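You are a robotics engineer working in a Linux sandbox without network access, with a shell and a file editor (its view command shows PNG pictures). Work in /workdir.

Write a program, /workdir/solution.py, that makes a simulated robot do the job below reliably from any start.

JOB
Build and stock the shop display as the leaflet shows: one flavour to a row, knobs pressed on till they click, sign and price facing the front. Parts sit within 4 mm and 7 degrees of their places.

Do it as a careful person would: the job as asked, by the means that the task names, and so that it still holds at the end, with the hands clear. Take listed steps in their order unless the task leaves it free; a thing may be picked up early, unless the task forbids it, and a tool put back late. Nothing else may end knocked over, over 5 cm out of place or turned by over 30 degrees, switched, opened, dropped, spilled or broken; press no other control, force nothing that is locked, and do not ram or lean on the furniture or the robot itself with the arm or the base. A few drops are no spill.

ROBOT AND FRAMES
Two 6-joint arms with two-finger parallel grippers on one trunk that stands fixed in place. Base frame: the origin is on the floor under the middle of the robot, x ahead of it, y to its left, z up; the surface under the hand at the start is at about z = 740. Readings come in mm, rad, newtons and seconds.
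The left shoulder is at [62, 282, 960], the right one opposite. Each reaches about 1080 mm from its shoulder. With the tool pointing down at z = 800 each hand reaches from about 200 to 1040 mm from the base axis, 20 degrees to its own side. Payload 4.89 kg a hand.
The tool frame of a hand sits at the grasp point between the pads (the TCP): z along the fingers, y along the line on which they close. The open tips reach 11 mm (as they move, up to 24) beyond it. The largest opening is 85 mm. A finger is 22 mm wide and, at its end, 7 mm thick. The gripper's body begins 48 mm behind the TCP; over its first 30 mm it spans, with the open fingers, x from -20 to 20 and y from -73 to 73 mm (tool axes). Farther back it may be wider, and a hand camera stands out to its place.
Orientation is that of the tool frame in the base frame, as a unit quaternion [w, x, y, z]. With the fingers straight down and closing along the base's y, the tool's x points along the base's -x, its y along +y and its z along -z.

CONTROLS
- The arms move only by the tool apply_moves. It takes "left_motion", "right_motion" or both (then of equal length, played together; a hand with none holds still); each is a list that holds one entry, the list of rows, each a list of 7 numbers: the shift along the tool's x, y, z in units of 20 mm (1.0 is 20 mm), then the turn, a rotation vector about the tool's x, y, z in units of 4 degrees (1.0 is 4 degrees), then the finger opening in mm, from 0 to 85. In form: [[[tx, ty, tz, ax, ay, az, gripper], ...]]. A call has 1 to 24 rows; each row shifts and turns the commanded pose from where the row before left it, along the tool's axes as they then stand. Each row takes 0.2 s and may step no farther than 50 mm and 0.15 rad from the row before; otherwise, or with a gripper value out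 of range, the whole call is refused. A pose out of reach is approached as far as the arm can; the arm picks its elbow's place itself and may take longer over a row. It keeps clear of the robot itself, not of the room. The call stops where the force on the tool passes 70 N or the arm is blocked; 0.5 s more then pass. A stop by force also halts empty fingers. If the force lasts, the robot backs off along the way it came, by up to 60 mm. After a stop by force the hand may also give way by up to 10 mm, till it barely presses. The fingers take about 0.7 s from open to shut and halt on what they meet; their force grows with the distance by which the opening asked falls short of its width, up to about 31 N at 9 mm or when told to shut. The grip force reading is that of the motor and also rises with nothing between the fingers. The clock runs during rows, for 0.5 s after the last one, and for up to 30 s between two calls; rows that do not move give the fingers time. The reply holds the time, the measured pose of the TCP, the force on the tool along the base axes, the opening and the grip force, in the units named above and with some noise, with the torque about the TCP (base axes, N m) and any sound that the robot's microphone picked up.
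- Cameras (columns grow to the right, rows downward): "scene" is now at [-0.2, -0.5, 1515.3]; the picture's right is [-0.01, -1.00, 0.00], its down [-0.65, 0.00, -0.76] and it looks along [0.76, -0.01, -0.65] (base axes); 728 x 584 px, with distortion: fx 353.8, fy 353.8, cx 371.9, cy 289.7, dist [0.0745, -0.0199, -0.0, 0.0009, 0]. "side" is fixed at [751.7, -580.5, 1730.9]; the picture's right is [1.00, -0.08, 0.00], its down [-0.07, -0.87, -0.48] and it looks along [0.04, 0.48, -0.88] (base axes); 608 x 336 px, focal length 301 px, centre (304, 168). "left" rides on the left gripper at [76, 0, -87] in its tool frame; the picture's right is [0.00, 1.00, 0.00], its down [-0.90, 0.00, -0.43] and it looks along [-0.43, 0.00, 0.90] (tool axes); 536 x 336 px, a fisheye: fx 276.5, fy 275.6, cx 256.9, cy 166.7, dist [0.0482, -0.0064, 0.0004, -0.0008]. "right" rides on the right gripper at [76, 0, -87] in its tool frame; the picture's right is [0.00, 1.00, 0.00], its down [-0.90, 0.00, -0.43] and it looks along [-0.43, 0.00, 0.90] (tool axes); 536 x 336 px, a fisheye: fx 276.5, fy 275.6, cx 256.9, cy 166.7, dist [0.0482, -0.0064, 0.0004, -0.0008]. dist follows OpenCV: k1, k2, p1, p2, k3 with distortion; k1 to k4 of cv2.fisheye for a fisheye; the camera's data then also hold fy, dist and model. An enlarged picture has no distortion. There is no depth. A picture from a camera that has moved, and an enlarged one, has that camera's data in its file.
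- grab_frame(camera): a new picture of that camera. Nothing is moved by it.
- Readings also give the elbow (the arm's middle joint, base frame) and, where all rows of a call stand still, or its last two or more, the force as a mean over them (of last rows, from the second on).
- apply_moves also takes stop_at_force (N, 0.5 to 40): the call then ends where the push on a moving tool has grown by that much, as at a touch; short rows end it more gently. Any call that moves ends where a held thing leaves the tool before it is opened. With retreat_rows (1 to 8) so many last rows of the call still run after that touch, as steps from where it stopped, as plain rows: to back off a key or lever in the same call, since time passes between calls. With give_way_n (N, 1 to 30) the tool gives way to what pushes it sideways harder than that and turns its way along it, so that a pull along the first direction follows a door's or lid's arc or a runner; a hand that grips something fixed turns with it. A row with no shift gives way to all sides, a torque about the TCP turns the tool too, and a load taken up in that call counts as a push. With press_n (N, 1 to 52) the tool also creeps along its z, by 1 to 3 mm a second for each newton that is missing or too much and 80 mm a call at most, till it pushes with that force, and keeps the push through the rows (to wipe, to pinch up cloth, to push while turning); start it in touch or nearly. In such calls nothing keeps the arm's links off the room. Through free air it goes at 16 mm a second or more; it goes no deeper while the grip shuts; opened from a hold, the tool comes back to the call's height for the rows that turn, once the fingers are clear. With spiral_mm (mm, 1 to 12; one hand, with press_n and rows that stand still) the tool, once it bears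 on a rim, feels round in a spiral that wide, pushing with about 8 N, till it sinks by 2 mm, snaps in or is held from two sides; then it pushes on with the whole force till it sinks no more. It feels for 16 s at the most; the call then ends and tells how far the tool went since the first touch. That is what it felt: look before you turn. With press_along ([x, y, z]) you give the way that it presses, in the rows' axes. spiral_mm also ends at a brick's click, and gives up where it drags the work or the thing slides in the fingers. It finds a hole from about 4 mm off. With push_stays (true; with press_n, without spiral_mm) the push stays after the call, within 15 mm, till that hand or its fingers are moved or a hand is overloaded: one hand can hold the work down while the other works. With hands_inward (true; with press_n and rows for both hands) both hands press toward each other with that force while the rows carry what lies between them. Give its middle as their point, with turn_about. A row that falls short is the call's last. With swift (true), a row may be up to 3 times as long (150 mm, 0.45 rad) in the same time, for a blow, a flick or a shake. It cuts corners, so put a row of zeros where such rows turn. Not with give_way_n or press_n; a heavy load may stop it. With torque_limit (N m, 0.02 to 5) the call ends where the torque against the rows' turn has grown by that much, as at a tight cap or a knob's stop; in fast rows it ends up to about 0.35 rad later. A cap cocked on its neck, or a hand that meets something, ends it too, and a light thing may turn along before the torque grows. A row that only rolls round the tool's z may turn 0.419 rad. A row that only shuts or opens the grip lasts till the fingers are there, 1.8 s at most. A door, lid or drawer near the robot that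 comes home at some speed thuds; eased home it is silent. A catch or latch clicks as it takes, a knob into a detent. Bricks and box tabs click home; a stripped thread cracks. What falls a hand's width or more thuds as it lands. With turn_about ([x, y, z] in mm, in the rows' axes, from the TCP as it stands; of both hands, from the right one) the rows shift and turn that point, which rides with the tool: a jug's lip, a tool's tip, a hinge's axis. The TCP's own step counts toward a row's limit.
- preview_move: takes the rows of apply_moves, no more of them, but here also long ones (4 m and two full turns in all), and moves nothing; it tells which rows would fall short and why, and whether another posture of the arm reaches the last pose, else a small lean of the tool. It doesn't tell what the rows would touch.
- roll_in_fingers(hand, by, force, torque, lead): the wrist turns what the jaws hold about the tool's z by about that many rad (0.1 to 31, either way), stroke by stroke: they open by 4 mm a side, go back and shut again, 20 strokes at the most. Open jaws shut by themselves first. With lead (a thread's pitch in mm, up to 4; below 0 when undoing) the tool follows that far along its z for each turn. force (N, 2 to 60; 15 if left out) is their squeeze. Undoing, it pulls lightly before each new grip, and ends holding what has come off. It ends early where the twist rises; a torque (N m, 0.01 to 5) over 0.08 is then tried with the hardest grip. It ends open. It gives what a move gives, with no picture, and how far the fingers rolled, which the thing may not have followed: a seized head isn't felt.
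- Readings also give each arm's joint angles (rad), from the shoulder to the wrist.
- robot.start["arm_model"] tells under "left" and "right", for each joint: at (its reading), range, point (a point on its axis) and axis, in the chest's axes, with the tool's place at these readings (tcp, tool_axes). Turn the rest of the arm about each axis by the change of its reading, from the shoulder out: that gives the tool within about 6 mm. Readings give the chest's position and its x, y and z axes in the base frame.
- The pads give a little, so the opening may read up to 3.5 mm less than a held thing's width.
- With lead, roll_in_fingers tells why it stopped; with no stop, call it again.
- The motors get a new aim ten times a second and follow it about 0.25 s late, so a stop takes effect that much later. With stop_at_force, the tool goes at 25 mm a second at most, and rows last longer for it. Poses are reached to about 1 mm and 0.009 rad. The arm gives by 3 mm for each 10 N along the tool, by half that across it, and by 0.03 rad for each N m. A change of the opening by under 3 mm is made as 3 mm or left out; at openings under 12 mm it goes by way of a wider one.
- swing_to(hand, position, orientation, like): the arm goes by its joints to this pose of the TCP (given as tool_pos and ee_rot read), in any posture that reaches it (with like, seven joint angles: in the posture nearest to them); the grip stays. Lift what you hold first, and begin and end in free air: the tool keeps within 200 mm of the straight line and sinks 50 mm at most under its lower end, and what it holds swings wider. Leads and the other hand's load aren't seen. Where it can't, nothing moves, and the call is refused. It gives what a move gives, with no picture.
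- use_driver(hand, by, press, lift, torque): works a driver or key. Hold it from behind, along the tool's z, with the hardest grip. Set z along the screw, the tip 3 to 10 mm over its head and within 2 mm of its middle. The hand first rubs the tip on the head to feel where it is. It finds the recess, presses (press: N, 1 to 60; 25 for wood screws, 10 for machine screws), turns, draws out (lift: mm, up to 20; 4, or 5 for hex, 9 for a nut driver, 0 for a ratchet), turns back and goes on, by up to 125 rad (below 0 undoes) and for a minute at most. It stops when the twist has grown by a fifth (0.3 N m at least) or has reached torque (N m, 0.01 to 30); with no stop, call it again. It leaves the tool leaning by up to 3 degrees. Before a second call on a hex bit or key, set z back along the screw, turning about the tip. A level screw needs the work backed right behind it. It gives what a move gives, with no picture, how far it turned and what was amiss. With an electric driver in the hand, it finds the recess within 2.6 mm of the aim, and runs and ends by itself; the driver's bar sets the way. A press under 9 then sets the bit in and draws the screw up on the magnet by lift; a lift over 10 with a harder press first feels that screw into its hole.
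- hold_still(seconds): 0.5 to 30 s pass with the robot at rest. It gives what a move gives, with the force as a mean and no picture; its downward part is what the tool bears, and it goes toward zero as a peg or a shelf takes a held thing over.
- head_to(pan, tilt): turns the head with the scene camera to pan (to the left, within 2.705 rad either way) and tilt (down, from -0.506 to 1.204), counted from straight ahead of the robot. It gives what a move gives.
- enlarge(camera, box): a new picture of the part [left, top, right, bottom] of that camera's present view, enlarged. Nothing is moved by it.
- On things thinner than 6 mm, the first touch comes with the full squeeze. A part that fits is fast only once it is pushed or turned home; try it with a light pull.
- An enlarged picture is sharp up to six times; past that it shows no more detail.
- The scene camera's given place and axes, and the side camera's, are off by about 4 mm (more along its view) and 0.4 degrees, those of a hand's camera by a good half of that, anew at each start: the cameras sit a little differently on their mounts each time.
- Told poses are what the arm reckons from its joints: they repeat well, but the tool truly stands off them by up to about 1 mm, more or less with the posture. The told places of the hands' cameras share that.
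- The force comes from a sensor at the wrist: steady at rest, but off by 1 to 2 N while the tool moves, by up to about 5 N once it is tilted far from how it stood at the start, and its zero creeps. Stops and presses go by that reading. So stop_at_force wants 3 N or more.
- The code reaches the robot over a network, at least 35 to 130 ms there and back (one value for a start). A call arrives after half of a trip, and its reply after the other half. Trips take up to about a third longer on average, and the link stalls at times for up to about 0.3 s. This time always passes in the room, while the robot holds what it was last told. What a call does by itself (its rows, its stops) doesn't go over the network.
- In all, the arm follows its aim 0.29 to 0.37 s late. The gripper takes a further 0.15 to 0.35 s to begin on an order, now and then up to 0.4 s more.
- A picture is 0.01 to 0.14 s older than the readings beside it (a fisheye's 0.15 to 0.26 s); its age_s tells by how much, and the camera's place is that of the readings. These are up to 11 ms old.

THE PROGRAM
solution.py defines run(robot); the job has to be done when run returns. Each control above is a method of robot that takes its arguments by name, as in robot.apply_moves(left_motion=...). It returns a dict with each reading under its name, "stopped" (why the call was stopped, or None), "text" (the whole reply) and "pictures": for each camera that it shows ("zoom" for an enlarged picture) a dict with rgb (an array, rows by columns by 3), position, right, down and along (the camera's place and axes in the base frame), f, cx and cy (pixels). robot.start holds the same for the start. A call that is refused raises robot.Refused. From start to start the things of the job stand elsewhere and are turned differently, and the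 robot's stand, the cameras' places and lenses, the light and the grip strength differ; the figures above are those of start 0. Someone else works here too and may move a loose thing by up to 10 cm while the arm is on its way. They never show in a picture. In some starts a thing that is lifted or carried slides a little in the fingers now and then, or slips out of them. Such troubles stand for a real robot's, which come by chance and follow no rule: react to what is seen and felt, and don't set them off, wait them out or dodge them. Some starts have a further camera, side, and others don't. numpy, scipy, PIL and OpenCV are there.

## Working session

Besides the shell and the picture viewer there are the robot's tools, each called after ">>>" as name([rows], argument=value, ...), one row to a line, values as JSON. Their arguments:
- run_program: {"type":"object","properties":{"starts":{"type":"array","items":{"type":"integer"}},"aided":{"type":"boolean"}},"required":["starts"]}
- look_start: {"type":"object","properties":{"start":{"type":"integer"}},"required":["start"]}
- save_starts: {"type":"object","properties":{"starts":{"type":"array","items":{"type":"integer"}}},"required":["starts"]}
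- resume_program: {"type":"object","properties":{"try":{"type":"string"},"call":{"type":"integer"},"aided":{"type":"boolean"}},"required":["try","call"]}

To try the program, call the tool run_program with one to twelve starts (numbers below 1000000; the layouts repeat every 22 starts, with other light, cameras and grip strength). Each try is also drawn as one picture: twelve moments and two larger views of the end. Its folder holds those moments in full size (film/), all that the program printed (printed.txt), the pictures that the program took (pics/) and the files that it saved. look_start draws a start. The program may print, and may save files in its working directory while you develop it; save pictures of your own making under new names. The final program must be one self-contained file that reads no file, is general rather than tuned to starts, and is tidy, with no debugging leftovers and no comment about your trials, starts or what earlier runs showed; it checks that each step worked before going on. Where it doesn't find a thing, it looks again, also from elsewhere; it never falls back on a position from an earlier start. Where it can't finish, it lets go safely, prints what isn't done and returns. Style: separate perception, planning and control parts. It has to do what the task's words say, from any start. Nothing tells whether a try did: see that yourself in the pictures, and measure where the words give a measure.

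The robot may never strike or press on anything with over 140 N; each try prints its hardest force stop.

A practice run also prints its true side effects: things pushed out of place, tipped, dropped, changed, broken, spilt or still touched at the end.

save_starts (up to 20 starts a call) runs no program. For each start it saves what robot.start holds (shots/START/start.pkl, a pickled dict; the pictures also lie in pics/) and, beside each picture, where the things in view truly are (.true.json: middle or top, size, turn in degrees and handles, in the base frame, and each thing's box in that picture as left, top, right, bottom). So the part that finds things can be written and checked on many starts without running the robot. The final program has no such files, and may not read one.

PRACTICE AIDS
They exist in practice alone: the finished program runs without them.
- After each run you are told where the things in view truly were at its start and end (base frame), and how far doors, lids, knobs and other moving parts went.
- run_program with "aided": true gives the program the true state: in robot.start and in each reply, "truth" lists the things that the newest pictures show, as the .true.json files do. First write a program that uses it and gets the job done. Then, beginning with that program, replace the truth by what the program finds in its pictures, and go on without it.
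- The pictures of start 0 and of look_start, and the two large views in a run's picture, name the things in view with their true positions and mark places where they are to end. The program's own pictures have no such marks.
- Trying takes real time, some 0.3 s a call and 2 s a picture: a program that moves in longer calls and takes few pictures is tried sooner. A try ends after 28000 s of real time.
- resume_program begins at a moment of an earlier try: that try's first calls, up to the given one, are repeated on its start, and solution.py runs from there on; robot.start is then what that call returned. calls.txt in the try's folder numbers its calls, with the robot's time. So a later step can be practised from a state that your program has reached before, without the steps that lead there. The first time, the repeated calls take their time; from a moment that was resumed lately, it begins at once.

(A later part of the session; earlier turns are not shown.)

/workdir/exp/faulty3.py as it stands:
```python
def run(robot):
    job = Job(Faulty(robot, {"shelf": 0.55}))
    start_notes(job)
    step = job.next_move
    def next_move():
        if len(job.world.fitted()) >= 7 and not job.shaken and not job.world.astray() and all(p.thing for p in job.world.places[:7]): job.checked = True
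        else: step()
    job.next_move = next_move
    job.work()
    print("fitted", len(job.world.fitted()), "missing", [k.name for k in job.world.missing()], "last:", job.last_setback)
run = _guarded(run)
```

```bash
cd /workdir && cat src/g_job.py
```

```text
# ======================================================================================
# Control: getting about and looking around
# ======================================================================================

class Scout:
    """Moves the hands through free air and keeps the knowledge of the table up to date."""

    def __init__(self, robot):
        self.arms = [Arm(robot, name) for name in ("left", "right")]
        self.eyes = Eyes(robot, self.arms)
        self.world = World()
        self.planner = Planner(self.world, self.arms)
        self.dismissed = []  # points that looked odd from afar but held no part
        self.puzzling = []  # points where a part seemed to be but a close look didn't bear it out
        self.vain_surveys = 0

    def move(self, arm, goal):
        path = self.planner.route(arm, arm.command, goal, max(arm.gap, arm.opening), arm.load, arm.hold)
        if path is None:
            raise Trouble(f"no free way for the {arm.name} arm")
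        arm.travel(path)

    def park(self, *arms):
        for arm in arms:
            if length((arm.pose - parking_pose(arm))[:3, 3]) > 20:
                self.move(arm, parking_pose(arm))

    def go(self, arm, goal):
        """Takes an arm, with what it holds, to a pose, once the other is out of the way."""
        self.park(*(other for other in self.arms if other is not arm))
        self.move(arm, goal)

    def arms_by_nearness(self, point):
        return sorted(self.arms, key=lambda arm: length(arm.shoulder - point))

    def look_at(self, arm, target, distance, yaw=0.0):
        """A view of a point from a hand, at about that distance, or None if the hand can't get there."""
        for tool in (viewpoint(arm, target, distance + more, yaw) for more in (0, 45, 90)):
            if tool is not None and hand_gaps(arm, tool[None], FULL_OPENING, self.planner.obstacles())[0] > 20:
                self.go(arm, tool)
                arm.set_fingers(FULL_OPENING)
                return self.eyes.from_hand(arm)
        return None

    def look_around(self, target, distance):
        """Close views of a point from two sides, as far as the hands get there."""
        views = []
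        for arm, yaw in itertools.product(self.arms_by_nearness(target), (-55, 55, 0, -110, 110)):
            if len(views) < 2:
                views += filter(None, [self.look_at(arm, target, distance, yaw * DEG)])
        return views

    def face_mark(self, thing, distance):
        """A view of a part from the side that its mark faces, or None."""
        target, options = thing.middle(), []
        for arm, yaw in itertools.product(self.arms_by_nearness(target), sorted(range(-150, 151, 30), key=abs)):
            if (tool := viewpoint(arm, target, distance, yaw * DEG)) is not None:
                options.append((thing.kind.mark.facing(thing.pose, (tool @ CAMERA_IN_TOOL)[:3, 3]), arm, yaw * DEG))
        return first_of(self.look_at(arm, target, distance, yaw)
                        for facing, arm, yaw in sorted(options, key=lambda option: -option[0]) if facing > 0.5)

    def identify(self, point, kinds, instead_of=None):
        """Looks at a point from close by and takes note of the part that lies there; tells if there is one."""
        world, size = self.world, max(kind.size.max() for kind in kinds)
        head_view = self.eyes.from_head(point + (60 + size / 2) * lattice((-1, 1), (-1, 1), (0, 0.5)))
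        views = self.look_around(point, 210 + 0.4 * size)
        world.things, hints = world.others(instead_of), [instead_of.pose] if instead_of else []
        options = [world.identify(views, head_view, point, kind, hints) for kind in kinds if views]
        _, thing = max(options, key=lambda option: option[0], default=(0, None))
        note("identified", *((thing.kind.name, "up %.2f" % thing.pose[2, 2], thing.middle()) if thing else (None, point)))  #D
        if thing is None:
            return False
        world.things.append(thing)
        self.planner.moved_aside += [thing] * self.planner.moved_aside.count(instead_of)
        if (mark := thing.kind.mark) and max(mark.facing(thing.pose, view.eye) for view in views) < 0.7:
            if view := self.face_mark(thing, 230):
                world.check_side(view, thing)
        return True

    def inspect(self, thing):
        """Makes sure which way up and round a part is; one that turns up at one spot again is taken as it seems."""
        if any(length(thing.middle() - point) < 10 for point in self.puzzling):
            thing.sure = True
        elif not self.identify(thing.middle(), [thing.kind], thing):
            self.world.upset = True
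            self.puzzling.append(thing.middle())
            raise Trouble(f"the {thing.kind.name} is not seen from close by")

    def sweep(self):
        """Views of the table from the hands, one after another, for as long as parts are missing."""
        middle = self.world.table.mean(0)
        for (x, yaw), y in itertools.product(((100, 0), (-170, 0), (160, 70), (-60, -70)), (0, -330, 330)):
            target = np.r_[middle + (x, y), TABLE]
            arm = self.arms_by_nearness(target)[0]
            if self.world.missing() and (view := self.look_at(arm, target, 380, yaw * DEG)):
                yield view

    def find_base(self, overview):
        """Finds the base and, roughly, the parts around it."""
        world = self.world
        world.things, world.table = [], find_table(overview)
        if seen := sight_base(overview, world.table):
            world.things.append(Thing(BASE, on_table(seen.pose)))
            self.eyes.line_up(overview, seen.pose, world.base.pose)
        for view in itertools.chain([overview], self.sweep()):
            world.find_missing(view)
            if world.base:
                return world.base
        raise Trouble("the base is not to be seen")

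    def calibrate(self):
        """Tunes the cameras on the base, and finds the table and the parts."""
        self.park(*self.arms)
        overview = self.eyes.overview()
        base = self.find_base(overview)
        views = [view for arm, yaw in itertools.product(self.arms, (-60, 0, 60))
                 if (view := self.look_at(arm, base.middle(), 300, yaw * DEG))]
        if not self.eyes.calibrate(base, overview, views):
            raise Trouble("the cameras don't agree on the base")
        self.world.things, self.world.table = [base], find_table(overview)
        for view in [overview] + views:
            self.world.find_missing(view)

    def lost_kinds(self):
        return [kind for kind in self.world.missing() if kind in PARTS]

    def track_down(self, view):
        """Takes a close look at what a view leaves unexplained, as long as parts are missing."""
        for _ in range(4):
            points = [point for point in self.world.strays(view)
                      if all(length((point - other)[:2]) > 25 for other in self.dismissed)] if self.lost_kinds() else []
            if not points:
                return
            self.world.upset = True
            if not self.identify(points[0], self.lost_kinds()):
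                self.dismissed.append(points[0])

    def survey(self):
        """Looks over the table from the head and, as long as parts are missing, from the hands."""
        world = self.world
        self.park(*self.arms)
        view = self.eyes.overview()
        if not world.display_stands(view) and not world.find_display(view):
            raise Trouble("the display is not to be seen")
        world.check_loose(view)
        self.track_down(view)
        place = world.next_place()
        if world.upset and place and place.kind in self.lost_kinds():
            self.identify(transform(world.goal(place), place.kind.middle), [place.kind])
        for view in self.sweep():
            world.check_loose(view)
            self.track_down(view)
        if self.lost_kinds():
            self.dismissed, self.vain_surveys = [], self.vain_surveys + 1
        else:
            world.upset, self.vain_surveys = False, 0


# ======================================================================================
# Control: handling the parts
# ======================================================================================

class Handler:
    """Picks parts up, and puts them down or into their places."""

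    def __init__(self, scout):
        self.scout, self.eyes, self.world, self.planner = scout, scout.eyes, scout.world, scout.planner

    def check_target(self, arm, thing, tolerance):
        """Whether a look from the hand shows a part where it was expected, or None if it doesn't tell."""
        expected = thing.pose
        if thing.kind is SIGN:
            span = thing.middle() + lattice((-200, 200), (-200, 200), (-60, 60))
            self.world.check_loose(self.eyes.from_head(span), thing)
            if np.all(np.less(misfit(SIGN, thing.pose, expected), (4, DEG))):
                thing.pose = expected
        view, from_head = self.eyes.from_hand(arm), thing.pose
        if thing.kind is BASE:
            seen = self.world.fit_display([view])
            self.world.check_loose(view)
        else:
            seen = thing in self.world.check_loose(view, thing) or (thing in self.world.things and None)
        if thing.kind is SIGN and thing.upright:  # its ends are out of the hand's view
            thing.pose = thing.pose @ shift((inverse(thing.pose) @ from_head)[0, 3])
        distance, angle = misfit(thing.kind, thing.pose, expected)
        return seen and bool(distance < tolerance and angle < 12 * DEG)

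    def grasp(self, transfer):
        """Closes the fingers on a part; returns its pose in the tool's frame."""
        arm, thing, grip = transfer.arm, transfer.thing, transfer.grip
        name, lift = thing.kind.name, lift_height(thing.kind)
        relative = inverse(thing.pose) @ transfer.start
        opening = arm.opening = min(grip.width + transfer.spare_opening, FULL_OPENING)
        self.scout.go(arm, raised(transfer.start @ grip.tool, lift))
        if self.check_target(arm, thing, 12) is False:
            raise Trouble(f"the {name} is not where it was")
        tool = thing.pose @ relative @ grip.tool
        if hand_gaps(arm, tool[None], opening, self.planner.obstacles(thing))[0] < 0.3:
            raise Trouble(f"no room to take the {name}")
        arm.settle(raised(tool, lift), tolerance=1.0, tries=1)
        if arm.feel_down(lift - 2, 7.0, 5.0) or self.check_target(arm, thing, 3.5) is False:
            arm.rise(tool[2, 3] + lift - arm.pose[2, 3])
            self.check_target(arm, thing, 0)
            raise Trouble(f"the {name} has moved")
        arm.settle(thing.pose @ relative @ grip.tool, tolerance=0.7, tries=2)
        hold = inverse(arm.pose) @ thing.pose @ relative
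        arm.set_fingers(0)
        note("gripped", name, arm.gap, hold[:3, 3] - inverse(grip.tool)[:3, 3])  #D
        if not grip.width - 5 < arm.gap < grip.width + 3:
            arm.set_fingers(opening)
            arm.rise(lift)
            if thing.kind is not BASE:
                self.world.forget(thing, fallen=True)
            raise Trouble(f"the fingers missed the {name}")
        return shift(y=-transform(hold @ grip.tool, EZ * 15)[1]) @ hold

    def pick(self, transfer):
        self.planner.tried.append((transfer.arm, transfer.grip))
        transfer.arm.take(transfer.thing, self.grasp(transfer))
        self.planner.tried.clear()
        self.world.held = transfer.thing
        transfer.arm.rise(lift_height(transfer.thing.kind))

    def check_hold(self, arm, views):
        """Finds how the part sits in the fingers."""
        arm.load.pose = arm.pose @ arm.firm_hold
        seen, slid = self.world.fit_held(views, arm.pose)
        if not seen:
            raise Trouble(f"the {arm.load.kind.name} is not seen in the fingers")
        arm.hold = inverse(arm.pose) @ arm.load.pose
        if slid:
            arm.firm_hold = arm.hold

    def release(self, arm):
        lift = lift_height(arm.load.kind)
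        self.world.held = None
        arm.let_go(arm.load_width + RELEASE_GAP)
        arm.rise(lift, 10.0)

    def put_down(self, transfer):
        """Stands the held part on the table."""
        arm, thing, lift = transfer.arm, transfer.thing, lift_height(transfer.thing.kind)
        self.scout.go(arm, raised(transfer.end @ transfer.grip.tool, lift))
        if self.world.fit_held([self.eyes.from_hand(arm)], arm.pose)[0]:
            arm.hold = inverse(arm.pose) @ thing.pose
        arm.settle(raised(transfer.end, lift - 10) @ inverse(arm.hold), tolerance=1.0, tries=1)
        if not arm.feel_down(lift - 18, 8.0, 5.0):
            arm.feel_down(20, 5.0, 2.0)
        self.release(arm)
        thing.pose = shift(*(thing.pose - transfer.end)[:2, 3]) @ transfer.end
        thing.sure = transfer.start[2, 2] > 0.8 and thing.upright
        if not self.check_target(arm, thing, 12) and thing in self.world.things:
            thing.sure = False

    def views_of(self, arm, kind):
        """The hand's view and, for the long parts, the head's as well."""
        if kind not in (SHELF, SIGN):
            return [self.eyes.from_hand(arm)]
        span = self.world.display_span(150 if kind is SHELF else 250)
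        return [self.eyes.from_hand(arm, 215), self.eyes.from_head(span)]

    def align(self, arm, place, twist, height):
        """Looks, and brings the held part to a height above its place; returns how far off it was."""
        world = self.world
        views = self.views_of(arm, place.kind)
        if not world.fit_display(views) and not world.find_display(views[0]):
            raise Trouble("the display is not where it was")
        world.fit_seated(views, [support.thing for support in place.supports])
        self.check_hold(arm, views)
        goal = world.goal(place) @ twist
        ends = np.outer((-PEG_X, PEG_X) if place.kind in (SHELF, SIGN) else (0,), EX)
        off = length(transform(raised(goal, height), ends) - transform(arm.load.pose, ends)).max()
        above = arm.load.pose[2, 3] - goal[2, 3]
        if length((goal - arm.load.pose)[:2, 3]) > 12:
            self.scout.move(arm, raised(goal @ inverse(arm.hold), max(above, lift_height(place.kind))))
            return off
        if above > height + 5:
            arm.glide(raised(goal, above) @ inverse(arm.load.pose), 10.0)
            if arm.feel_down(above - height, 8.0, 5.0):
                arm.rise(8)
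                return off
        arm.settle(raised(goal, height) @ inverse(arm.hold), transform(arm.hold, ends))
        return off

    def insert(self, arm, place, twist):
        """Lowers the held part into its place till it rests there."""
        hover, tight = place.depth + 4, place.kind is KNOB
        for attempt in range(4):
            for _ in range(4):
                if self.align(arm, place, twist, hover) < 2.5:
                    break
            level = self.world.goal(place)[2, 3]
            arm.feel_down(hover + 6, 6.0, 2.0)
            short = arm.load.pose[2, 3] - level
            note("insert", place.name, short, arm.force)  #D
            if 2.5 < short < hover and (attempt or tight):
                arm.press_down(9.0, spiral_mm=4.0)
                short = arm.load.pose[2, 3] - level
                note("spiral", short)  #D
            if -3 < short < (4 if attempt or tight else 2.5):
                return
            arm.rise(max(hover - short, 5))
        raise Trouble(f"the {place.name} doesn't go in")

    def push_knob(self, arm, knob, stance):
        """Presses a knob home with the tips of the shut fingers."""
        tool = turn(swing(stance[:3, 2], -EZ), stance[:3, 3]) @ stance
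        if arm.slack(raised(tool[None], LIFT))[0] < 5:
            tool = stance.copy()
        tool[:3, 3] = transform(knob.pose, EZ * KNOB.size[2]) - tool[:3, 2] * tip_reach(0)
        self.scout.go(arm, raised(tool, 50))
        arm.set_fingers(0)
        if arm.feel_down(60, 6.0, 4.0):
            arm.press_down(45.0)
        note("push", arm.heard_click)  #D
        arm.rise(LIFT)
        arm.set_fingers(FULL_OPENING / 2)

    def check_seat(self, arm, thing, expected):
        """Finds where a part has come to rest, from more sides if in doubt; tells whether it was seen."""
        views = self.views_of(arm, thing.kind)
        self.world.fit_display(views)
        thing.pose = expected
        seen, sure = self.world.fit_placed(views, thing)
        if not sure:
            thing.pose = expected
            views = self.scout.look_around(thing.middle(), 230 + 0.4 * thing.kind.size.max())
            seen, _ = self.world.fit_placed(self.world.lined_up(views), thing)
        return seen

    def fit(self, transfer, place):
        """Takes a part to its place and checks that it sits there."""
        arm, thing, world = transfer.arm, transfer.thing, self.world
        twist = inverse(world.goal(place)) @ transfer.end
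        self.pick(transfer)
        self.scout.go(arm, raised(world.goal(place) @ twist @ transfer.grip.tool, lift_height(thing.kind)))
        arm.heard_click = False
        self.insert(arm, place, twist)
        if place.kind is KNOB:
            arm.press_down(32.0)
            note("press", arm.heard_click, arm.load.pose[2, 3] - world.goal(place)[2, 3], arm.force)  #D
        self.release(arm)
        seen = self.check_seat(arm, thing, world.goal(place) @ twist)
        if place.kind is KNOB and seen and not arm.heard_click and length((thing.pose - world.goal(place))[:2, 3]) < 3:
            self.push_knob(arm, thing, transfer.end @ transfer.grip.tool)
            seen = self.check_seat(arm, thing, world.goal(place) @ twist)
        if place.kind is KNOB and arm.heard_click:
            thing.pose, place.clicked = world.goal(place), True
        elif not seen:
            world.forget(thing, fallen=True)
            raise Trouble(f"the {place.name} is not seen in its place")
        elif not world.in_place(thing, place):
            raise Trouble(f"the {place.name} doesn't sit right")
        place.thing = thing

    def slide_base(self, transfer):
        """Pinches the base between two pockets and draws it over the table."""
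        arm, world = transfer.arm, self.world
        self.grasp(transfer)
        hold = inverse(arm.pose) @ world.base.pose
        track = self.planner.base_track(transfer.end) @ inverse(world.base.pose) @ arm.command
        rows = along_path([arm.coordinates(pose) for pose in track], 5.0, 0.025)
        arm.play(tool_poses(rows), rest=2, stop_at_force=20.0)
        world.move_display(arm.pose @ hold)
        arm.set_fingers(transfer.grip.width + transfer.spare_opening)
        arm.rise(LIFT)
        view = self.eyes.from_hand(arm)
        if not world.fit_display([view], 10.0) and not world.find_display(view):
            raise Trouble("the base is not where it was drawn")

    def free_hand(self, arm, right_here):
        """After a trouble: stands what the hand still holds on a free spot or right here, or notes that it is lost."""
        thing, arm.load = arm.load, None
        arm.play([], rest=6)
        if arm.gap > 3:
            arm.take(thing, arm.hold)
            arm.rise(max(TABLE + 170 - arm.pose[2, 3], 10))
            if not right_here and (transfer := self.planner.drop_off(arm)):
                self.put_down(transfer)
                return
            arm.feel_down(arm.pose[2, 3] - TABLE, 5.0, 5.0)
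            self.release(arm)
        else:
            self.world.held = None
            arm.rise(25)
        self.world.forget(thing, fallen=True)


# ======================================================================================
# Control: the job
# ======================================================================================

class Job:
    """Carries out the leaflet's steps in their order, and takes up the thread after a trouble."""

    PATIENCE = 30  # moves that may pass without one more part in its place

    def __init__(self, robot):
        self.scout = Scout(robot)
        self.handler = Handler(self.scout)
        self.setbacks, self.last_setback = (Trouble, robot.Refused, ValueError, cv2.error), None
        self.arms, self.world, self.planner = self.scout.arms, self.scout.world, self.scout.planner
        self.calibrated = self.checked = False
        self.shaken = False  # whether something has fallen since the display was last looked over
        self.base_goal = None

    def put_aside(self, transfer):
        self.handler.pick(transfer)
        self.handler.put_down(transfer)
        self.planner.moved_aside.append(transfer.thing)

    def base_is_handy(self):
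        pose = self.world.base.pose
        if self.base_goal is not None and misfit(BASE, pose, self.base_goal)[0] < 15:
            return misfit(BASE, pose, self.base_goal)[1] < 5 * DEG
        return self.planner.stretch(pose[None])[0] < 1 and abs(wrap(yaw_of(pose) + np.pi / 2)) < 12 * DEG

    def set_out_base(self):
        """One move toward having the base within reach and facing the robot."""
        planner = self.planner
        goal = self.base_goal = planner.base_goal()
        note("base goal", goal[:2, 3], yaw_of(goal) / DEG)  #D
        in_the_way = planner.in_the_way(goal)
        if in_the_way:
            room = [BASE.solids[0].moved(pose) for pose in planner.base_track(goal)]
            transfer = first_of(planner.clear_away(thing, room) for thing in in_the_way)
            if transfer is None:
                raise Trouble("no room can be made for the base")
            self.put_aside(transfer)
        elif transfer := planner.base_grip(goal):
            self.handler.slide_base(transfer)

    def fill(self, place):
        """One move toward filling a place."""
        world, kind = self.world, place.kind
        if not world.loose(kind):
            raise Trouble(f"no {kind.name} is to be found")
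        transfer, final = self.planner.next_transfer(place)
        if transfer is None:
            for thing in world.loose(kind):
                thing.sure = False
            self.planner.moved_aside.clear()
            raise Trouble(f"no way to get at the {kind.name}")
        note("plan", place.name, final, transfer.thing.kind.name, transfer.arm.name, transfer.cost, transfer.arm.coordinates(transfer.end @ transfer.grip.tool)[3:] / DEG)  #D
        if final:
            self.handler.fit(transfer, place)
        else:
            self.put_aside(transfer)

    def check_display(self):
        """Looks the display over, and reopens the places whose parts don't sit right."""
        world, places = self.world, [place for place in self.world.places if place.thing]
        self.scout.park(*self.arms)
        front = self.scout.eyes.from_head(world.display_span())
        views = self.scout.look_around(transform(world.base.pose, (0, 0, 60)), 340)
        world.fit_display(views + [front])
        world.lined_up(views)
        for place in reversed(places):
            thing, expected = place.thing, place.thing.pose
            if place.clicked or any(place in other.supports for other in places if other.thing):
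                continue  # its click, or what it carries, vouches for it
            if not world.fit_placed(views, thing)[1]:
                thing.pose = expected
                if not world.fit_placed(world.lined_up(self.scout.look_around(thing.middle(), 250)), thing)[0]:
                    world.forget(thing, fallen=True)
                    raise Trouble(f"the {place.name} is gone from its place")
            if place.kind in (SIGN, PRICE):
                world.check_side(front, thing)
            if not world.in_place(thing, place):
                place.thing = None
        self.shaken, self.checked = False, all(place.thing for place in world.places)

    def next_move(self):
        world = self.world
        place = world.next_place()
        unsure = [thing for thing in world.loose(*PARTS) if not thing.sure]
        if not self.calibrated:
            self.scout.calibrate()
            self.calibrated = True
            if world.missing():
                self.scout.survey()
        elif place is None:
            self.check_display()
        elif unsure:
            self.scout.inspect(unsure[0])
        elif place.kind is not KNOB and (landed := world.landed_in(place)):
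            place.thing = landed
        elif transfer := self.planner.tidy_up():
            note("plan tidy False", transfer.thing.kind.name, transfer.arm.name, transfer.cost, transfer.start[:3, 2], transfer.end[:3, 2], transfer.end[:3, 3])  #D
            self.put_aside(transfer)
        elif self.shaken and not self.scout.lost_kinds():
            self.check_display()
        elif not self.base_is_handy() and not any(thing.kind in TUBS for thing in world.fitted()):
            self.set_out_base()
        else:
            self.fill(place)

    def free_hands(self, troubles):
        for arm in self.arms:
            if arm.load:
                self.handler.free_hand(arm, right_here=troubles > 3)

    def recover(self, troubles):
        self.free_hands(troubles)
        self.shaken |= self.world.upset and bool(self.world.fitted())
        for arm in self.arms:
            if troubles > 1 and arm.pose[2, 3] < TABLE + 200:
                arm.rise(30)
        if self.calibrated and (troubles > 1 or self.world.missing()):
            self.scout.survey()

    def attempt(self, action, *arguments):
        """Carries out an action; tells whether it went without trouble."""
        try:
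            action(*arguments)
        except self.setbacks as setback:
            note("TROUBLE", setback, "" if isinstance(setback, Trouble) else __import__("traceback").format_exc())  #D
            self.last_setback = setback
            return False
        return True

    def work(self):
        most, idle, troubles = 0, 0, 0
        while not self.checked and idle < self.PATIENCE and self.scout.vain_surveys < 4:
            ready = not troubles or self.attempt(self.recover, troubles)
            troubles = 0 if ready and self.attempt(self.next_move) else troubles + 1
            fitted = len(self.world.fitted())
            most, idle = max(most, fitted), 0 if fitted > most else idle + 1

    def finish(self):
        """Lets go, clears the hands away and prints whatever isn't done."""
        reason = self.last_setback
        for troubles in range(2, 6):
            if self.attempt(self.free_hands, troubles) and self.attempt(self.scout.park, *self.arms):
                break
        places = self.world.places
        undone = [place.name + " not in its place" for place in places if not place.thing]
        undone += [place.name + " not heard to click" for place in places
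                   if place.kind is KNOB and place.thing and not place.clicked]
        if undone or not self.checked:
            print("Not done:", ", ".join(undone) or "the last check", f"(last trouble: {reason})")
        else:
            print("The display is built and stocked.")


def run(robot):
    job = Job(robot)
    start_notes(job)  #D
    job.work()
    job.finish()
```

```bash
cd /workdir && cat src/e_planning.py
```

```text
# ======================================================================================
# Planning: grips
# ======================================================================================

APPROACH_GAP, RELEASE_GAP = 12.0, 6.0
LIFT = 65.0

# Ways to pinch each kind: x and height of the point between the pads, lowest height that the
# pads may reach down to, width, direction of closing (0 is along the part's y), and cost.
PINCHES = {
    SHORT_POST: [(0, 15, 3.5, 24, 0, 0), (0, 19, 7, 24, 0, 0.6), (0, 20, 11, 24, 0, 2)],
    TALL_POST: [(0, 42, 24, 24, 0, 0), (0, 50, 36, 24, 0, 0.5)],
    KNOB: [(0, 12, 3.5, 22, 0, 0), (0, 15, 9.5, 22, 0, 3)],
    SHELF: [(0, 8, 1.5, 58, 0, 0), (-22, 8, 1.5, 58, 0, 1.5), (22, 8, 1.5, 58, 0, 1.5)],
    SIGN: [(x, 100, 80, 12, yaw, abs(x) / 20) for x in (0, -25, 25) for yaw in (0, np.pi)],
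    PRICE: [(x, 25, low, 14, yaw, cost) for yaw in (0, np.pi)
            for x, low, cost in ((0, 11, 0), (-28, 12, 0.3), (28, 12, 0.3), (-28, 19, 0.8), (28, 19, 0.8))]
    + [(0, 24, 12, 80, yaw, 6) for yaw in (-np.pi / 2, np.pi / 2)],
    **{kind: [(0, 46, 31, 52, 0, 0), (0, 47, 36, 52, 0, 0.5)] for kind in TUBS}}

# The same for parts that are fallen or hemmed in: x and height of the point, the axis along which the pads close, and width.
FALLEN_PINCHES = {
    SHORT_POST: [(0, height, EY, 24) for height in (3, 13, 19, 26)] + [(0, 24.5, EZ, 49)],
    TALL_POST: [(0, height, EY, 24) for height in (14, 36, 56)],
    KNOB: [(0, height, EY, 22) for height in (2, 8, 12, 17)] + [(0, 10, EZ, 20)],
    SIGN: [(-PEG_X, 40, EX, 10), (PEG_X, 40, EX, 10), (0, 91, EZ, 46)],
    PRICE: [(0, 13, EX, 80), (0, 19, EX, 80), (0, 16, EZ, 32), (-30, 16, EY, 14), (0, 16, EY, 14), (30, 16, EY, 14)],
    **{kind: [(0, 46, EY, 52), (0, 20, EY, 47), (0, 26, EZ, 52)] for kind in TUBS}}


@dataclass(eq=False)
class Grip:
    """The tool's pose in the frame of the part that it holds."""
    tool: np.ndarray
    width: float
    cost: float = 0.0


def pinch(point, depth, width, yaw, tilt):
    return tool_poses([*point, yaw, 0, tilt]) @ shift(z=depth - tip_reach(width))


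def pinch_depth(room, tilt):
    """How far the tips may reach past a point that has so much room below it."""
    return min((room - PAD_HALF_WIDTH * abs(np.sin(tilt))) / np.cos(tilt), 22)


@lru_cache(maxsize=None)
def hand_spheres(opening):
    return np.vstack([solid.spheres() for solid in finger_solids(opening)]
                     + [solid.spheres(1.1) for solid in HAND_SOLIDS + [CAMERA_GUARD]])


def spares_the_part(kind, grip):
    """Whether only the pads touch a part in a grip."""
    spheres = hand_spheres(round(grip.width + 1))
    margins = np.where(spheres[:, 2] < -45, 5.0, -0.5)
    return clearance(kind.solids, transform(grip.tool[None], spheres[:, :3]), spheres[:, 3] + margins)[0] > 0


def upright_grips(kind):
    return [Grip(pinch((x, 0, height), depth, width, yaw, tilt), width, cost + (tilt / (28 * DEG)) ** 2)
            for x, height, lowest, width, yaw, cost in PINCHES[kind] for tilt in np.arange(-48, 49, 8) * DEG
            if (depth := pinch_depth(height - lowest, tilt)) > 2]


def contact_area(kind, grip):
    """How many square mm of a pad, the lesser of the two, lie on a part in a grip."""
    across, along = spread(PAD_HALF_WIDTH - 0.5, 1), tip_reach(grip.width) - np.arange(0.5, 37)
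    faces = [lattice(across, [side * grip.width / 2], along) for side in (-1, 1)]
    return min(np.any([solid.distance(transform(grip.tool, face)) < 0.3 for solid in kind.solids], 0).sum()
               for face in faces)


def fallen_grips(kind):
    """Grips from all round each line of closing; the less of the pads they use, the more they cost."""
    grips = []
    for x, height, axis, width in FALLEN_PINCHES[kind]:
        frame = shift(x, 0, height) @ turn(swing(EY, axis))
        tilts = np.arange(0, 360, 15) if kind.period or axis is not EZ else [0]
        yaws = (0, np.pi) if kind.period or axis is EZ else [0]
        for tilt, yaw, depth in itertools.product(tilts, yaws, (10, 3.5) if kind in TUBS else (8, 4.5, 1.5, -2.5)):
            grip = Grip(frame @ pinch((0, 0, 0), depth, width, yaw, tilt * DEG), width)
            if (area := contact_area(kind, grip)) > 35:
                grips.append(replace(grip, cost=120 / area + length((x, 0, height) - kind.middle) / 40))
    return grips


def bridge_grips(board):
    """Grips on the bridges between a board's pockets."""
    middle, width = transform(board.hollows[1].pose, EZ * (POCKET_DEPTH / 2 - 2)), 25
    return [Grip(pinch(middle + EX * x, pinch_depth(POCKET_DEPTH - 3.5, tilt), width, yaw, tilt), width,
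                 (tilt / (10 * DEG)) ** 2)
            for x in (-34, 34) for yaw in (-np.pi / 2, np.pi / 2) for tilt in np.arange(-16, 17, 8) * DEG]


@lru_cache(maxsize=None)
def grips_of(kind, upright=True):
    if kind is BASE or (kind is SHELF and not upright):
        return bridge_grips(kind)
    return [grip for grip in (upright_grips if upright else fallen_grips)(kind) if spares_the_part(kind, grip)]


def lift_height(kind):
    """How far a part is lifted straight up before it is carried off."""
    return {SIGN: 36.0, SHELF: 48.0}.get(kind, LIFT)


def hand_gaps(arm, tools, opening, obstacles, limit=30.0):
    """For each tool pose, the least gap between hand or wrist and the obstacles; 0 on the table."""
    spheres = hand_spheres(round(opening))
    link_centres, link_radii = arm.link_spheres(tools)
    centres = np.concatenate([transform(tools, spheres[:, :3]), link_centres], 1)
    radii = np.r_[spheres[:, 3], link_radii]
    over_table = centres[..., 2] - radii - TABLE - np.r_[6.0 * (spheres[:, 2] < -45), 20 + 0 * link_radii]
    return np.where(over_table.min(1) > 0.5, clearance(obstacles, centres, radii, limit), 0.0)


def part_gaps(kind, poses, obstacles, limit=30.0):
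    return clearance(obstacles, transform(poses, kind.spheres[:, :3]), kind.spheres[:, 3], limit)


def stance_costs(arm, tools, opening, lift, obstacles):
    """Cost of each tool pose, from the room and the reach that it has when rising straight up."""
    costs, steep = np.full(len(tools), np.inf), tools[:, 2, 2] < -0.55
    tools = tools[steep]
    slack = np.minimum(arm.slack(tools), arm.slack(raised(tools, lift)))
    gaps = np.where(slack > 0, 14.0, 0.0)
    for height in lift * np.array([0, 0.15, 0.35, 0.65, 1]):
        alive = np.flatnonzero(gaps > 0.8)
        if len(alive):
            found = hand_gaps(arm, raised(tools[alive], height), opening, obstacles, 14.0)
            gaps[alive] = np.minimum(gaps[alive], found)
    joints = arm.solve(tools)
    costs[steep] = (np.where(gaps > 0.8, 8 / np.maximum(gaps + 0.5, 1), np.inf) + np.maximum(1 - slack / 30, 0) ** 2
                    + 0.15 * joints["roll"] ** 2 + 0.5 * joints["splay"] ** 2)
    return costs


def best_stances(arm, grips, poses, spare_opening, lift, obstacles):
    """For each grip, the least cost over the part's possible poses and the pose that has it."""
    tools = poses[None] @ np.array([grip.tool for grip in grips])[:, None]
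    widths = np.array([grip.width for grip in grips])
    costs = np.zeros(tools.shape[:2])
    for width in np.unique(widths):
        opening = min(width + spare_opening, FULL_OPENING)
        found = stance_costs(arm, tools[widths == width].reshape(-1, 4, 4), opening, lift, obstacles)
        costs[widths == width] = found.reshape(-1, len(poses))
    return costs.min(1), poses[costs.argmin(1)]


# ======================================================================================
# Planning: paths
# ======================================================================================

def along_path(waypoints, step, turn_step):
    """Rows of tool coordinates through the waypoints, the first left out."""
    rows = []
    for start, end in zip(waypoints, waypoints[1:]):
        count = max(length((end - start)[:3]) / step, np.abs(end - start)[3:].sum() / turn_step)
        if count > 1e-3:
            rows += list(np.linspace(start, end, int(np.ceil(count)) + 1)[1:])
    return np.array(rows or waypoints[-1:])


def exit_waypoints(arm, start, height, refuge, spare):
    """Straight up as far as the arm reaches, then up to the height and toward a refuge till reach is to spare."""
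    column = np.tile(start, (12, 1))
    column[:, 2] = np.linspace(start[2], height, 12)
    reached = np.cumprod(arm.slack(tool_poses(column)) > 0).sum()
    row = np.linspace(column[-1], np.r_[refuge, column[-1, 2:]], int(length(refuge - start[:2]) / 8) + 2)
    slack = arm.slack(tool_poses(row))
    return [column[max(reached - 1, 0)], row[np.argmax(slack >= min(spare, slack.max()))]]


def plan_path(arm, start, goal, opening, obstacles, refuge, load):
    """Waypoints from one tool pose to another, or None.  A load is a kind and its pose in the tool."""
    def gaps(waypoints):
        tools = tool_poses(np.vstack([waypoints[0], along_path(waypoints, 12, 0.07)]))
        if arm.slack(tools[1:]).min() < -2:
            return -1.0
        found = hand_gaps(arm, tools, opening, obstacles).min()
        if load:
            poses = tools @ load[1]
            over_table = transform(poses, load[0].corners)[..., 2].min() - TABLE
            found = min(found, part_gaps(load[0], poses, obstacles).min(), over_table)
        return found

    start, goal = arm.coordinates(start), arm.coordinates(goal)
    at_ends = np.array([gaps([start, start]), gaps([goal, goal])])
    if length((goal - start)[:3]) < 40 and gaps([start, goal]) > min(*at_ends, 12) - 1:
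        return [start, goal]
    best, best_merit = None, -np.inf
    for rise, spare in itertools.product((0, 25, 50, 80, 115, 155, 200), (4, 70, 170)):
        height = max(start[2], goal[2]) + rise
        out, back = ([end] + exit_waypoints(arm, end, height, refuge, spare) for end in (start, goal))
        crossing = gaps([out[-1], back[-1]])
        merit = min(crossing, 24) - 0.01 * rise - 0.005 * spare
        if crossing < 4 or merit <= best_merit:
            continue
        on_exits = np.array([gaps(out), gaps(back)])
        squeeze = np.maximum(np.minimum(at_ends - 1, 5) - on_exits, 0).sum()
        if np.all(on_exits > np.minimum(at_ends - 1, 1.5)) and merit - 5 * squeeze > best_merit:
            best, best_merit = out + back[::-1], merit - 5 * squeeze
            if crossing >= 24 and not squeeze:
                break
    return best


def viewpoint(arm, target, distance, yaw):
    """A tool pose from which the hand's camera sees a point, leaning no more than the reach demands."""
    outward = unit(np.r_[target[:2] - arm.shoulder[:2], 0])
    upright = tool_poses([0, 0, 0, np.arctan2(outward[1], outward[0]) + yaw, 0, 0])
    for lean in np.arange(0, 42, 3) * DEG:
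        tool = turn(np.cross(outward, EZ) * lean) @ upright
        camera = tool @ CAMERA_IN_TOOL
        tool[:3, 3] = target - distance * camera[:3, :3] @ unit(np.array([0, -0.15, 1])) - camera[:3, 3]
        if arm.slack(tool[None])[0] > 15:
            return tool
    return None


def parking_pose(arm):
    return tool_poses([480, -600 * arm.inward, TABLE + 310, 0, 0, 0])


# ======================================================================================
# Planning: moving the parts and the base
# ======================================================================================

@dataclass(eq=False)
class Transfer:
    """One arm takes a thing, which is in the pose start, with a grip and brings it to the pose end."""
    arm: Kinematics
    thing: Thing
    grip: Grip
    start: np.ndarray
    end: np.ndarray
    cost: float
    spare_opening: float = APPROACH_GAP


def tipped_toward(thing, point, lean):
    """The pose of the sign when it is tipped on its feet toward a point."""
    side = np.sign(transform(inverse(thing.pose), point)[1])
    return thing.pose @ turn(EX * -side * lean, np.array([0, side * 14.0, 0]))


class Planner:
    """Chooses arms, grips, free spots on the table and the base's place."""

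    def __init__(self, world, arms):
        self.world, self.arms = world, arms
        self.reserved = []  # solids that nothing is to be put into
        self.moved_aside = []
        self.tried = []  # each arm and grip tried since a part was last taken

    def obstacles(self, *but):
        """The solids of all other things; those that tip at a touch are given a wide berth."""
        tippy = self.world.loose(SIGN, LEAFLET)
        return [solid.grown(5.0 * (thing in tippy)) for thing in self.world.others(*but) for solid in thing.solids()]

    def route(self, arm, start, goal, opening, thing=None, hold=None):
        """Waypoints, if need be by way of an upright pose high up, or None; a carried thing stays over the table."""
        refuge, load, table = arm.shoulder[:2], None, self.world.table
        if thing:
            refuge, load = np.clip(refuge, table.min(0) + 130, table.max(0) - 130), (thing.kind, hold)
        conditions = opening, self.obstacles(thing), refuge, load
        if path := plan_path(arm, start, goal, *conditions):
            return path
        hub = tool_poses([max(refuge[0], 700), -200 * arm.inward, TABLE + 300, 0, 0, 0])
        legs = [plan_path(arm, *ends, *conditions) for ends in ((start, hub), (hub, goal))]
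        return legs[0] + legs[1][1:] if all(legs) else None

    def pickups(self, thing, *but, anyhow=False):
        """For each arm and grip that can take a thing, a transfer that goes no farther."""
        anyhow |= thing.kind is SHELF and thing in self.world.astray()  # by its sides it would roll out
        kind, grips, lift = thing.kind, grips_of(thing.kind, thing.upright and not anyhow), lift_height(thing.kind)
        obstacles = self.obstacles(thing, *but)
        neighbours = solids_of(self.world.others(thing, *but, *self.world.display()))
        best = {}
        for arm in self.arms if grips else ():
            ways = [(equivalents(kind, thing.pose), APPROACH_GAP, 0.0)]
            if kind is SIGN and thing.upright:
                ways += [(tipped_toward(thing, arm.shoulder, lean * DEG)[None], 26 + 3.4 * lean, 1 + lean / 5)
                         for lean in (5, 9, 13, 17)]
            for poses, spare, extra in ways:
                column = np.array([raised(poses[0], height) for height in np.linspace(10, lift, 6)])
                if part_gaps(kind, column, neighbours).min() < -2:
                    continue
                for grip, cost, pose in zip(grips, *best_stances(arm, grips, poses, spare, lift, obstacles)):
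                    cost += grip.cost + extra + 2 * max(self.tried.count((arm, grip)) - 1, 0)
                    transfer = Transfer(arm, thing, grip, pose, pose, cost, spare)
                    best[arm, grip] = min(transfer, best.get((arm, grip), transfer), key=lambda option: option.cost)
        return [transfer for transfer in best.values() if np.isfinite(transfer.cost)]

    def transfers(self, pickups, ends):
        """The ways to carry on from the pickups to any of the poses, the cheapest first."""
        found = []
        for arm in self.arms:
            if own := [pickup for pickup in pickups if pickup.arm is arm]:
                thing = own[0].thing
                stances = best_stances(arm, [pickup.grip for pickup in own], ends, RELEASE_GAP,
                                       lift_height(thing.kind), self.obstacles(thing))
                found += [replace(pickup, end=end, cost=pickup.cost + cost)
                          for pickup, cost, end in zip(own, *stances) if np.isfinite(cost)]
        return sorted(found, key=lambda transfer: transfer.cost)

    def first_with_path(self, transfers):
        for transfer in transfers[:8]:
            kind, grip = transfer.thing.kind, transfer.grip
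            start, end = (raised(pose @ grip.tool, lift_height(kind)) for pose in (transfer.start, transfer.end))
            if self.route(transfer.arm, start, end, grip.width, transfer.thing, inverse(grip.tool)):
                return transfer
        return None

    def direct(self, thing, place):
        """A transfer that takes a thing straight to a place, or None."""
        ends = equivalents(thing.kind, self.world.goal(place))
        return self.first_with_path(self.transfers(self.pickups(thing), ends))

    def free_spots(self, thing, arms, rest, count=4):
        """Poses on the table with room around them that are handy for the arms, the best first."""
        kind, table = thing.kind, self.world.table
        along_base = yaw_of(self.world.base.pose) + np.array([0, np.pi / 2] if kind.period else [0])
        yaws = along_base if rest[2, 2] > 0.5 else [0.0]
        spots = lattice(*[np.arange(low, high, 14.0) for low, high in zip(table.min(0), table.max(0))], yaws)
        farthest = np.max([length(spots[:, :2] - arm.shoulder[:2]) for arm in arms], 0)
        poses, farthest = resting(spots[farthest < 960], rest), farthest[farthest < 960]
        footprint = kind.corners[transform(rest, kind.corners)[:, 2] < 4]
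        margins = inside_by(table, transform(poses, footprint)).min(1)
        obstacles, limit = self.obstacles(thing) + self.reserved, 50.0 if thing.upright and kind is not SIGN else 110.0
        heights = (0, -70) if kind is SIGN else (0, 70)  # nothing is to end up under the sign's plate
        gaps = np.min([part_gaps(kind, raised(poses, height), obstacles, limit) for height in heights], 0)
        costs = (60 / np.maximum(gaps, 1) + 40 / np.maximum(margins, 1) + (np.maximum(farthest - 780, 0) / 110) ** 2
                 + length(poses[:, :2, 3] - thing.pose[:2, 3]) / 700)
        costs[(gaps < 12) | (margins < 15)] = np.inf
        chosen = []
        while len(chosen) < count and np.isfinite(costs.min()):
            chosen.append(poses[costs.argmin()])
            costs[length(poses[:, :2, 3] - chosen[-1][:2, 3]) < 50] = np.inf
        return chosen

    def to_free_spots(self, pickups, rest, later_arm=None):
        """Transfers to free spots, from which the given arm can take the thing later."""
        arms = {pickup.arm for pickup in pickups}
        for arm in sorted(arms, key=lambda arm: length(arm.shoulder - pickups[0].start[:3, 3])):
            own = [pickup for pickup in pickups if pickup.arm is arm]
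            thing = own[0].thing
            either_way_round = rest[2, 2] > 0.5 and (thing.kind is PRICE or not thing.upright)
            for spot in self.free_spots(thing, [arm, later_arm or arm], rest):
                ends = equivalents(thing.kind, spot)
                if either_way_round:
                    ends = np.vstack([ends, ends @ turn(EZ * np.pi)])
                if transfer := self.first_with_path(self.transfers(own, ends)):
                    yield transfer

    def stand_aside(self, thing, later_arm=None, anyhow=False):
        """A transfer that stands a thing on a free spot, or None."""
        return first_of(self.to_free_spots(self.pickups(thing, anyhow=anyhow), np.eye(4), later_arm))

    def pull_out(self, things):
        """As a last resort, a transfer that takes one of the things to a free spot with any grip that holds."""
        return first_of(self.stand_aside(thing, anyhow=True) for thing in things if self.moved_aside.count(thing) < 2)

    def lay_aside(self, thing):
        """Transfers that lay a fallen part on free spots, first those that leave its top toward the robot."""
        pickups = self.pickups(thing)
        for heading, rest in itertools.product((180, 135, -135, 90, -90, 0), thing.kind.rests[1:]):
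            if rest[2, 2] > -0.5 or heading == 180:
                yield from self.to_free_spots(pickups, turn(EZ * (heading * DEG - np.arctan2(*rest[1::-1, 2]))) @ rest)

    def set_aside(self, thing):
        """A transfer that stands a thing on a free spot or, failing that, lays it where it is easier to stand up."""
        if (transfer := self.stand_aside(thing)) or thing.upright:
            return transfer
        pose, into_the_clear = thing.pose, None
        for transfer in self.lay_aside(thing):
            thing.pose = transfer.end
            helps = self.stand_aside(thing)
            thing.pose, into_the_clear = pose, into_the_clear or transfer
            if helps:
                return transfer
        return into_the_clear if self.moved_aside.count(thing) < 2 else None

    def drop_off(self, arm):
        """A transfer that takes what an arm holds to a free spot, or None."""
        thing, grip = arm.load, Grip(inverse(arm.hold), arm.load_width)
        rest = min(thing.kind.rests, key=lambda rest: length(rest[2, :3] - thing.pose[2, :3]))
        for spot in self.free_spots(thing, [arm], rest, 8):
            costs, ends = best_stances(arm, [grip], equivalents(thing.kind, spot), RELEASE_GAP,
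                                       lift_height(thing.kind), self.obstacles(thing))
            if np.isfinite(costs[0]):
                return Transfer(arm, thing, grip, thing.pose, ends[0], costs[0])
        return None

    def placing_arm(self, place):
        """The arm that gets a part into a place most easily."""
        kind, obstacles = place.kind, solids_of(self.world.display())
        grips, poses = grips_of(kind), equivalents(kind, self.world.goal(place))
        costs = {arm: best_stances(arm, grips, poses, RELEASE_GAP, lift_height(kind), obstacles)[0]
                 + [grip.cost for grip in grips] for arm in self.arms}
        return min(self.arms, key=lambda arm: costs[arm].min())

    def hindrances(self, thing):
        """The loose parts that hinder the hands from taking a thing, each with the room that a hand needs."""
        gaps = {other: part_gaps(thing.kind, thing.pose[None], other.solids(), 200.0)[0] - other.kind.size[2]
                for other in self.world.loose(*PARTS) if other is not thing}
        near = sorted((other for other in gaps if gaps[other] < 70), key=gaps.get)[:5]
        without, without_all = {other: self.pickups(thing, other) for other in near}, self.pickups(thing, *near)
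        for other in sorted(near, key=lambda other: -len(without[other])):
            if without_all and self.moved_aside.count(other) < 2:
                pickup = min(without[other] or without_all, key=lambda option: option.cost)
                tool, opening = pickup.start @ pickup.grip.tool, pickup.grip.width + APPROACH_GAP
                yield other, [solid.grown(8.0) for height in (0, LIFT)
                              for solid in pickup.arm.outline(raised(tool, height), min(opening, FULL_OPENING))]

    def clear_away(self, thing, room):
        """A transfer that takes a thing to a free spot outside the solids of a room, or None."""
        self.reserved = room
        transfer = self.set_aside(thing)
        self.reserved = []
        return transfer

    def make_room(self, things):
        """A transfer that takes away a part which hinders the hands from getting at any of the things."""
        return first_of(self.clear_away(other, room) for thing in things for other, room in self.hindrances(thing))

    def tidy_up(self):
        """The next move toward having all loose parts stand on the table, or None."""
        things = sorted(self.world.astray(), key=lambda thing: -thing.middle()[2])
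        return first_of(map(self.set_aside, things)) or self.make_room(things) or self.pull_out(things)

    def next_transfer(self, place):
        """The next move toward filling a place, and whether it ends there."""
        goal, direct = self.world.goal(place), []
        things = sorted((thing for thing in self.world.loose(place.kind) if thing.upright),
                        key=lambda thing: length(thing.middle() - goal[:3, 3]))
        for thing in things:
            if not any(transfer.cost < 7 for transfer in direct):
                direct += filter(None, [self.direct(thing, place)])
        best = min(direct, key=lambda transfer: transfer.cost, default=None)
        if best and best.cost < 11:
            return best, True
        arm = self.placing_arm(place)
        for thing in things:
            if self.moved_aside.count(thing) < (1 if best else 2):
                transfer = self.stand_aside(thing, arm)
                if transfer and (best is None or transfer.cost < best.cost - 2):
                    return transfer, False
        return (best, True) if best else (self.make_room(things) or self.pull_out(things), False)

    def stretch(self, poses):
        """How hard it is to reach the back row with the base in each of the poses."""
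        left, right = sorted(self.arms, key=lambda arm: arm.inward)
        back_row = transform(poses, [(0, BACK_ROW, 0), (POCKET_XS[-1], BACK_ROW, 0)])[..., :2]
        return ((np.maximum(length(back_row[:, 0] - right.shoulder[:2]) - 855, 0) / 18) ** 2
                + (np.maximum(length(back_row[:, 1] - left.shoulder[:2]) - 960, 0) / 30) ** 2)

    def base_goal(self):
        """Where the base should stand.

        There it faces the robot and its back row is within easy reach; on the way it meets
        as few parts as may be.
        """
        world, start = self.world, self.world.base.pose
        facing = -np.pi / 2
        yaws = {facing, facing + np.clip(wrap(yaw_of(start) - facing), -8 * DEG, 8 * DEG)}
        spots = lattice(start[0, 3] + np.arange(-200, 41, 10), start[1, 3] + np.arange(-120, 121, 15), sorted(yaws))
        goals = resting(spots, np.eye(4))
        costs = (self.stretch(goals) + length(goals[:, :2, 3] - start[:2, 3]) / 150
                 + np.abs(wrap(yaw_of(goals) - yaw_of(start))))
        costs[inside_by(world.table, transform(goals, BASE.solids[0].corners())).min(1) < 12] = np.inf
        best = (np.inf, None)
        for index in np.argsort(costs)[:120]:
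            if costs[index] >= best[0]:
                break
            penalty = sum({LEAFLET: 100, SIGN: 6, SHELF: 3}.get(thing.kind, 1)
                          for thing in self.in_the_way(goals[index]))
            best = min(best, (costs[index] + penalty, goals[index]), key=lambda option: option[0])
        return best[1]

    def base_track(self, goal):
        """Poses of the base as it slides to a goal and turns there."""
        start = self.world.base.pose
        begin, end = (np.r_[pose[:2, 3], yaw_of(pose)] for pose in (start, goal))
        end[2] = begin[2] + wrap(end[2] - begin[2])
        corner = np.r_[end[:2], begin[2]]
        slide = np.linspace(begin, corner, int(length(corner - begin) / 12) + 2)
        swivel = np.linspace(corner, end, int(abs(end[2] - begin[2]) / 0.05) + 2)
        return resting(np.vstack([slide, swivel[1:]]), np.eye(4))

    def in_the_way(self, goal):
        """The things that the base would meet, or come closer to than is good, on its way to a goal."""
        track, board = self.base_track(goal), BASE.solids[0]
        backs = np.linalg.inv(track @ board.pose)
        found = []
        for thing in self.world.others(*self.world.display()):
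            spheres = thing.kind.spheres[thing.kind.spheres[:, 2] < 50]
            local = transform(backs, transform(thing.pose, spheres[:, :3]))
            gaps = (length(np.maximum(np.abs(local[..., :2]) - board.half[:2], 0)) - spheres[:, 3]).min(1)
            if gaps.min() < min(12, gaps[0] - 2):
                found.append(thing)
        return found

    def base_grip(self, goal):
        """A transfer that slides the base to a goal, or None."""
        track, options = self.base_track(goal), []
        obstacles = self.obstacles(self.world.base)
        for arm, grip in itertools.product(self.arms, grips_of(BASE)):
            tools = track @ grip.tool
            if np.abs(np.diff(arm.solve(tools)["roll"])).max() < 1:
                cost = stance_costs(arm, tools, 45, LIFT, obstacles).max() + grip.cost
                options.append(Transfer(arm, self.world.base, grip, track[0], goal, cost, 18.0))
        best = min(options, key=lambda transfer: transfer.cost)
        return best if np.isfinite(best.cost) else None
```

```bash
cd /workdir && python3 mkexp.py exp/faulty3.py && grep -n "class Faulty" -A45 src/z_debug.py | head -80; cat src/z_debug.py | head -30
```

```text
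42:class Faulty:
43-    """Practice only: lets go of a carried part in mid-air, as a slip would."""
44-    def __init__(self, robot, chances):
45-        self.robot, self.chances, self.force = robot, dict(chances), False
46-        self.rng = np.random.default_rng(int(abs(sum(robot.start["left_tool_pos"]) * 1000)) + int(robot.start["pictures"]["scene"]["rgb"].sum() % 100000))
47-    def __getattr__(self, name): return getattr(self.robot, name)
48-    def apply_moves(self, **kw):
49-        job = _D["job"]; key = next(k for k in kw if k.endswith("_motion")); rows = kw[key][0]
50-        arm = next(a for a in job.arms if key.startswith(a.name))
51-        moving = sum(any(abs(v) > 1e-6 for v in r[:6]) for r in rows)
52-        if arm.load and len(kw) == 1 and moving >= 6 and rows[0][6] == 0:
53-            name = arm.load.kind.name; chance = self.chances.get(name, self.chances.get(name.split()[-1], 0))
54-            if self.force or self.rng.random() < chance:
55-                for k in (name, name.split()[-1]):
56-                    if k in self.chances: self.chances[k] *= 0.5
57-                k = max(moving - 4, 2) if self.force else int(self.rng.integers(2, moving))
58-                rows = [r[:6] + [0.0 if i < k else min(arm.load_width + 14, 85)] for i, r in enumerate(rows[:k + 3])]
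59-                self.robot.apply_moves(**{key: [rows]})
60-                reply = dict(self.robot.apply_moves(**{key: [[[0.0] * 7] * 3]}))
61-                reply["stopped"] = "injected: the held thing left the tool"
62-                note("INJECTED", name, reply[arm.name + "_tool_pos"])
63-                return reply
64-        return self.robot.apply_moves(**kw)
65-run = _guarded(run)


# development only
import pickle as _pickle
_D = dict(job=None, clock=0.0, n=0, file=None)
def _fmt(a):
    try: return _fmt0(a)
    except Exception: return str(a)
def _guarded(run):
    def wrapped(robot):
        try: run(robot)
        except Exception:
            import traceback; text = traceback.format_exc(); note("CRASH", text)
            raise SystemExit("CRASH " + " | ".join(text.splitlines()[-4:])[:300])
    return wrapped
def _fmt0(a):
    if isinstance(a, (float, np.floating)): return "%.2f" % a
    if isinstance(a, (np.ndarray, tuple)): return "[" + " ".join("%.1f" % v if abs(v) > 0.3 or isinstance(a, np.ndarray) else "%.3f" % v for v in np.ravel(a)) + "]"
    return str(a)
def note(*a):
    with open("log.txt", "a") as f: f.write("%.0f " % _D["clock"] + " ".join(_fmt(x) for x in a) + "\n")
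def delta(frame, a, b):
    d = inverse(frame) @ b @ inverse(a) @ frame
    return np.r_[d[:3, 3], rotvec_of(d) / DEG]
import time as _time
_T0 = _time.time()
def trace(arm, reply, options):
    if reply["clock"] > 2600 or _time.time() - _T0 > 2400: raise SystemExit("watchdog")
    _D["clock"] = reply["clock"]; _D["n"] += 1
    extra = {k: v for k, v in reply.items() if not k.startswith(("left", "right", "chest", "head", "stopped")) and k not in ("text", "clock", "pictures", "stopped", "truth")}
```

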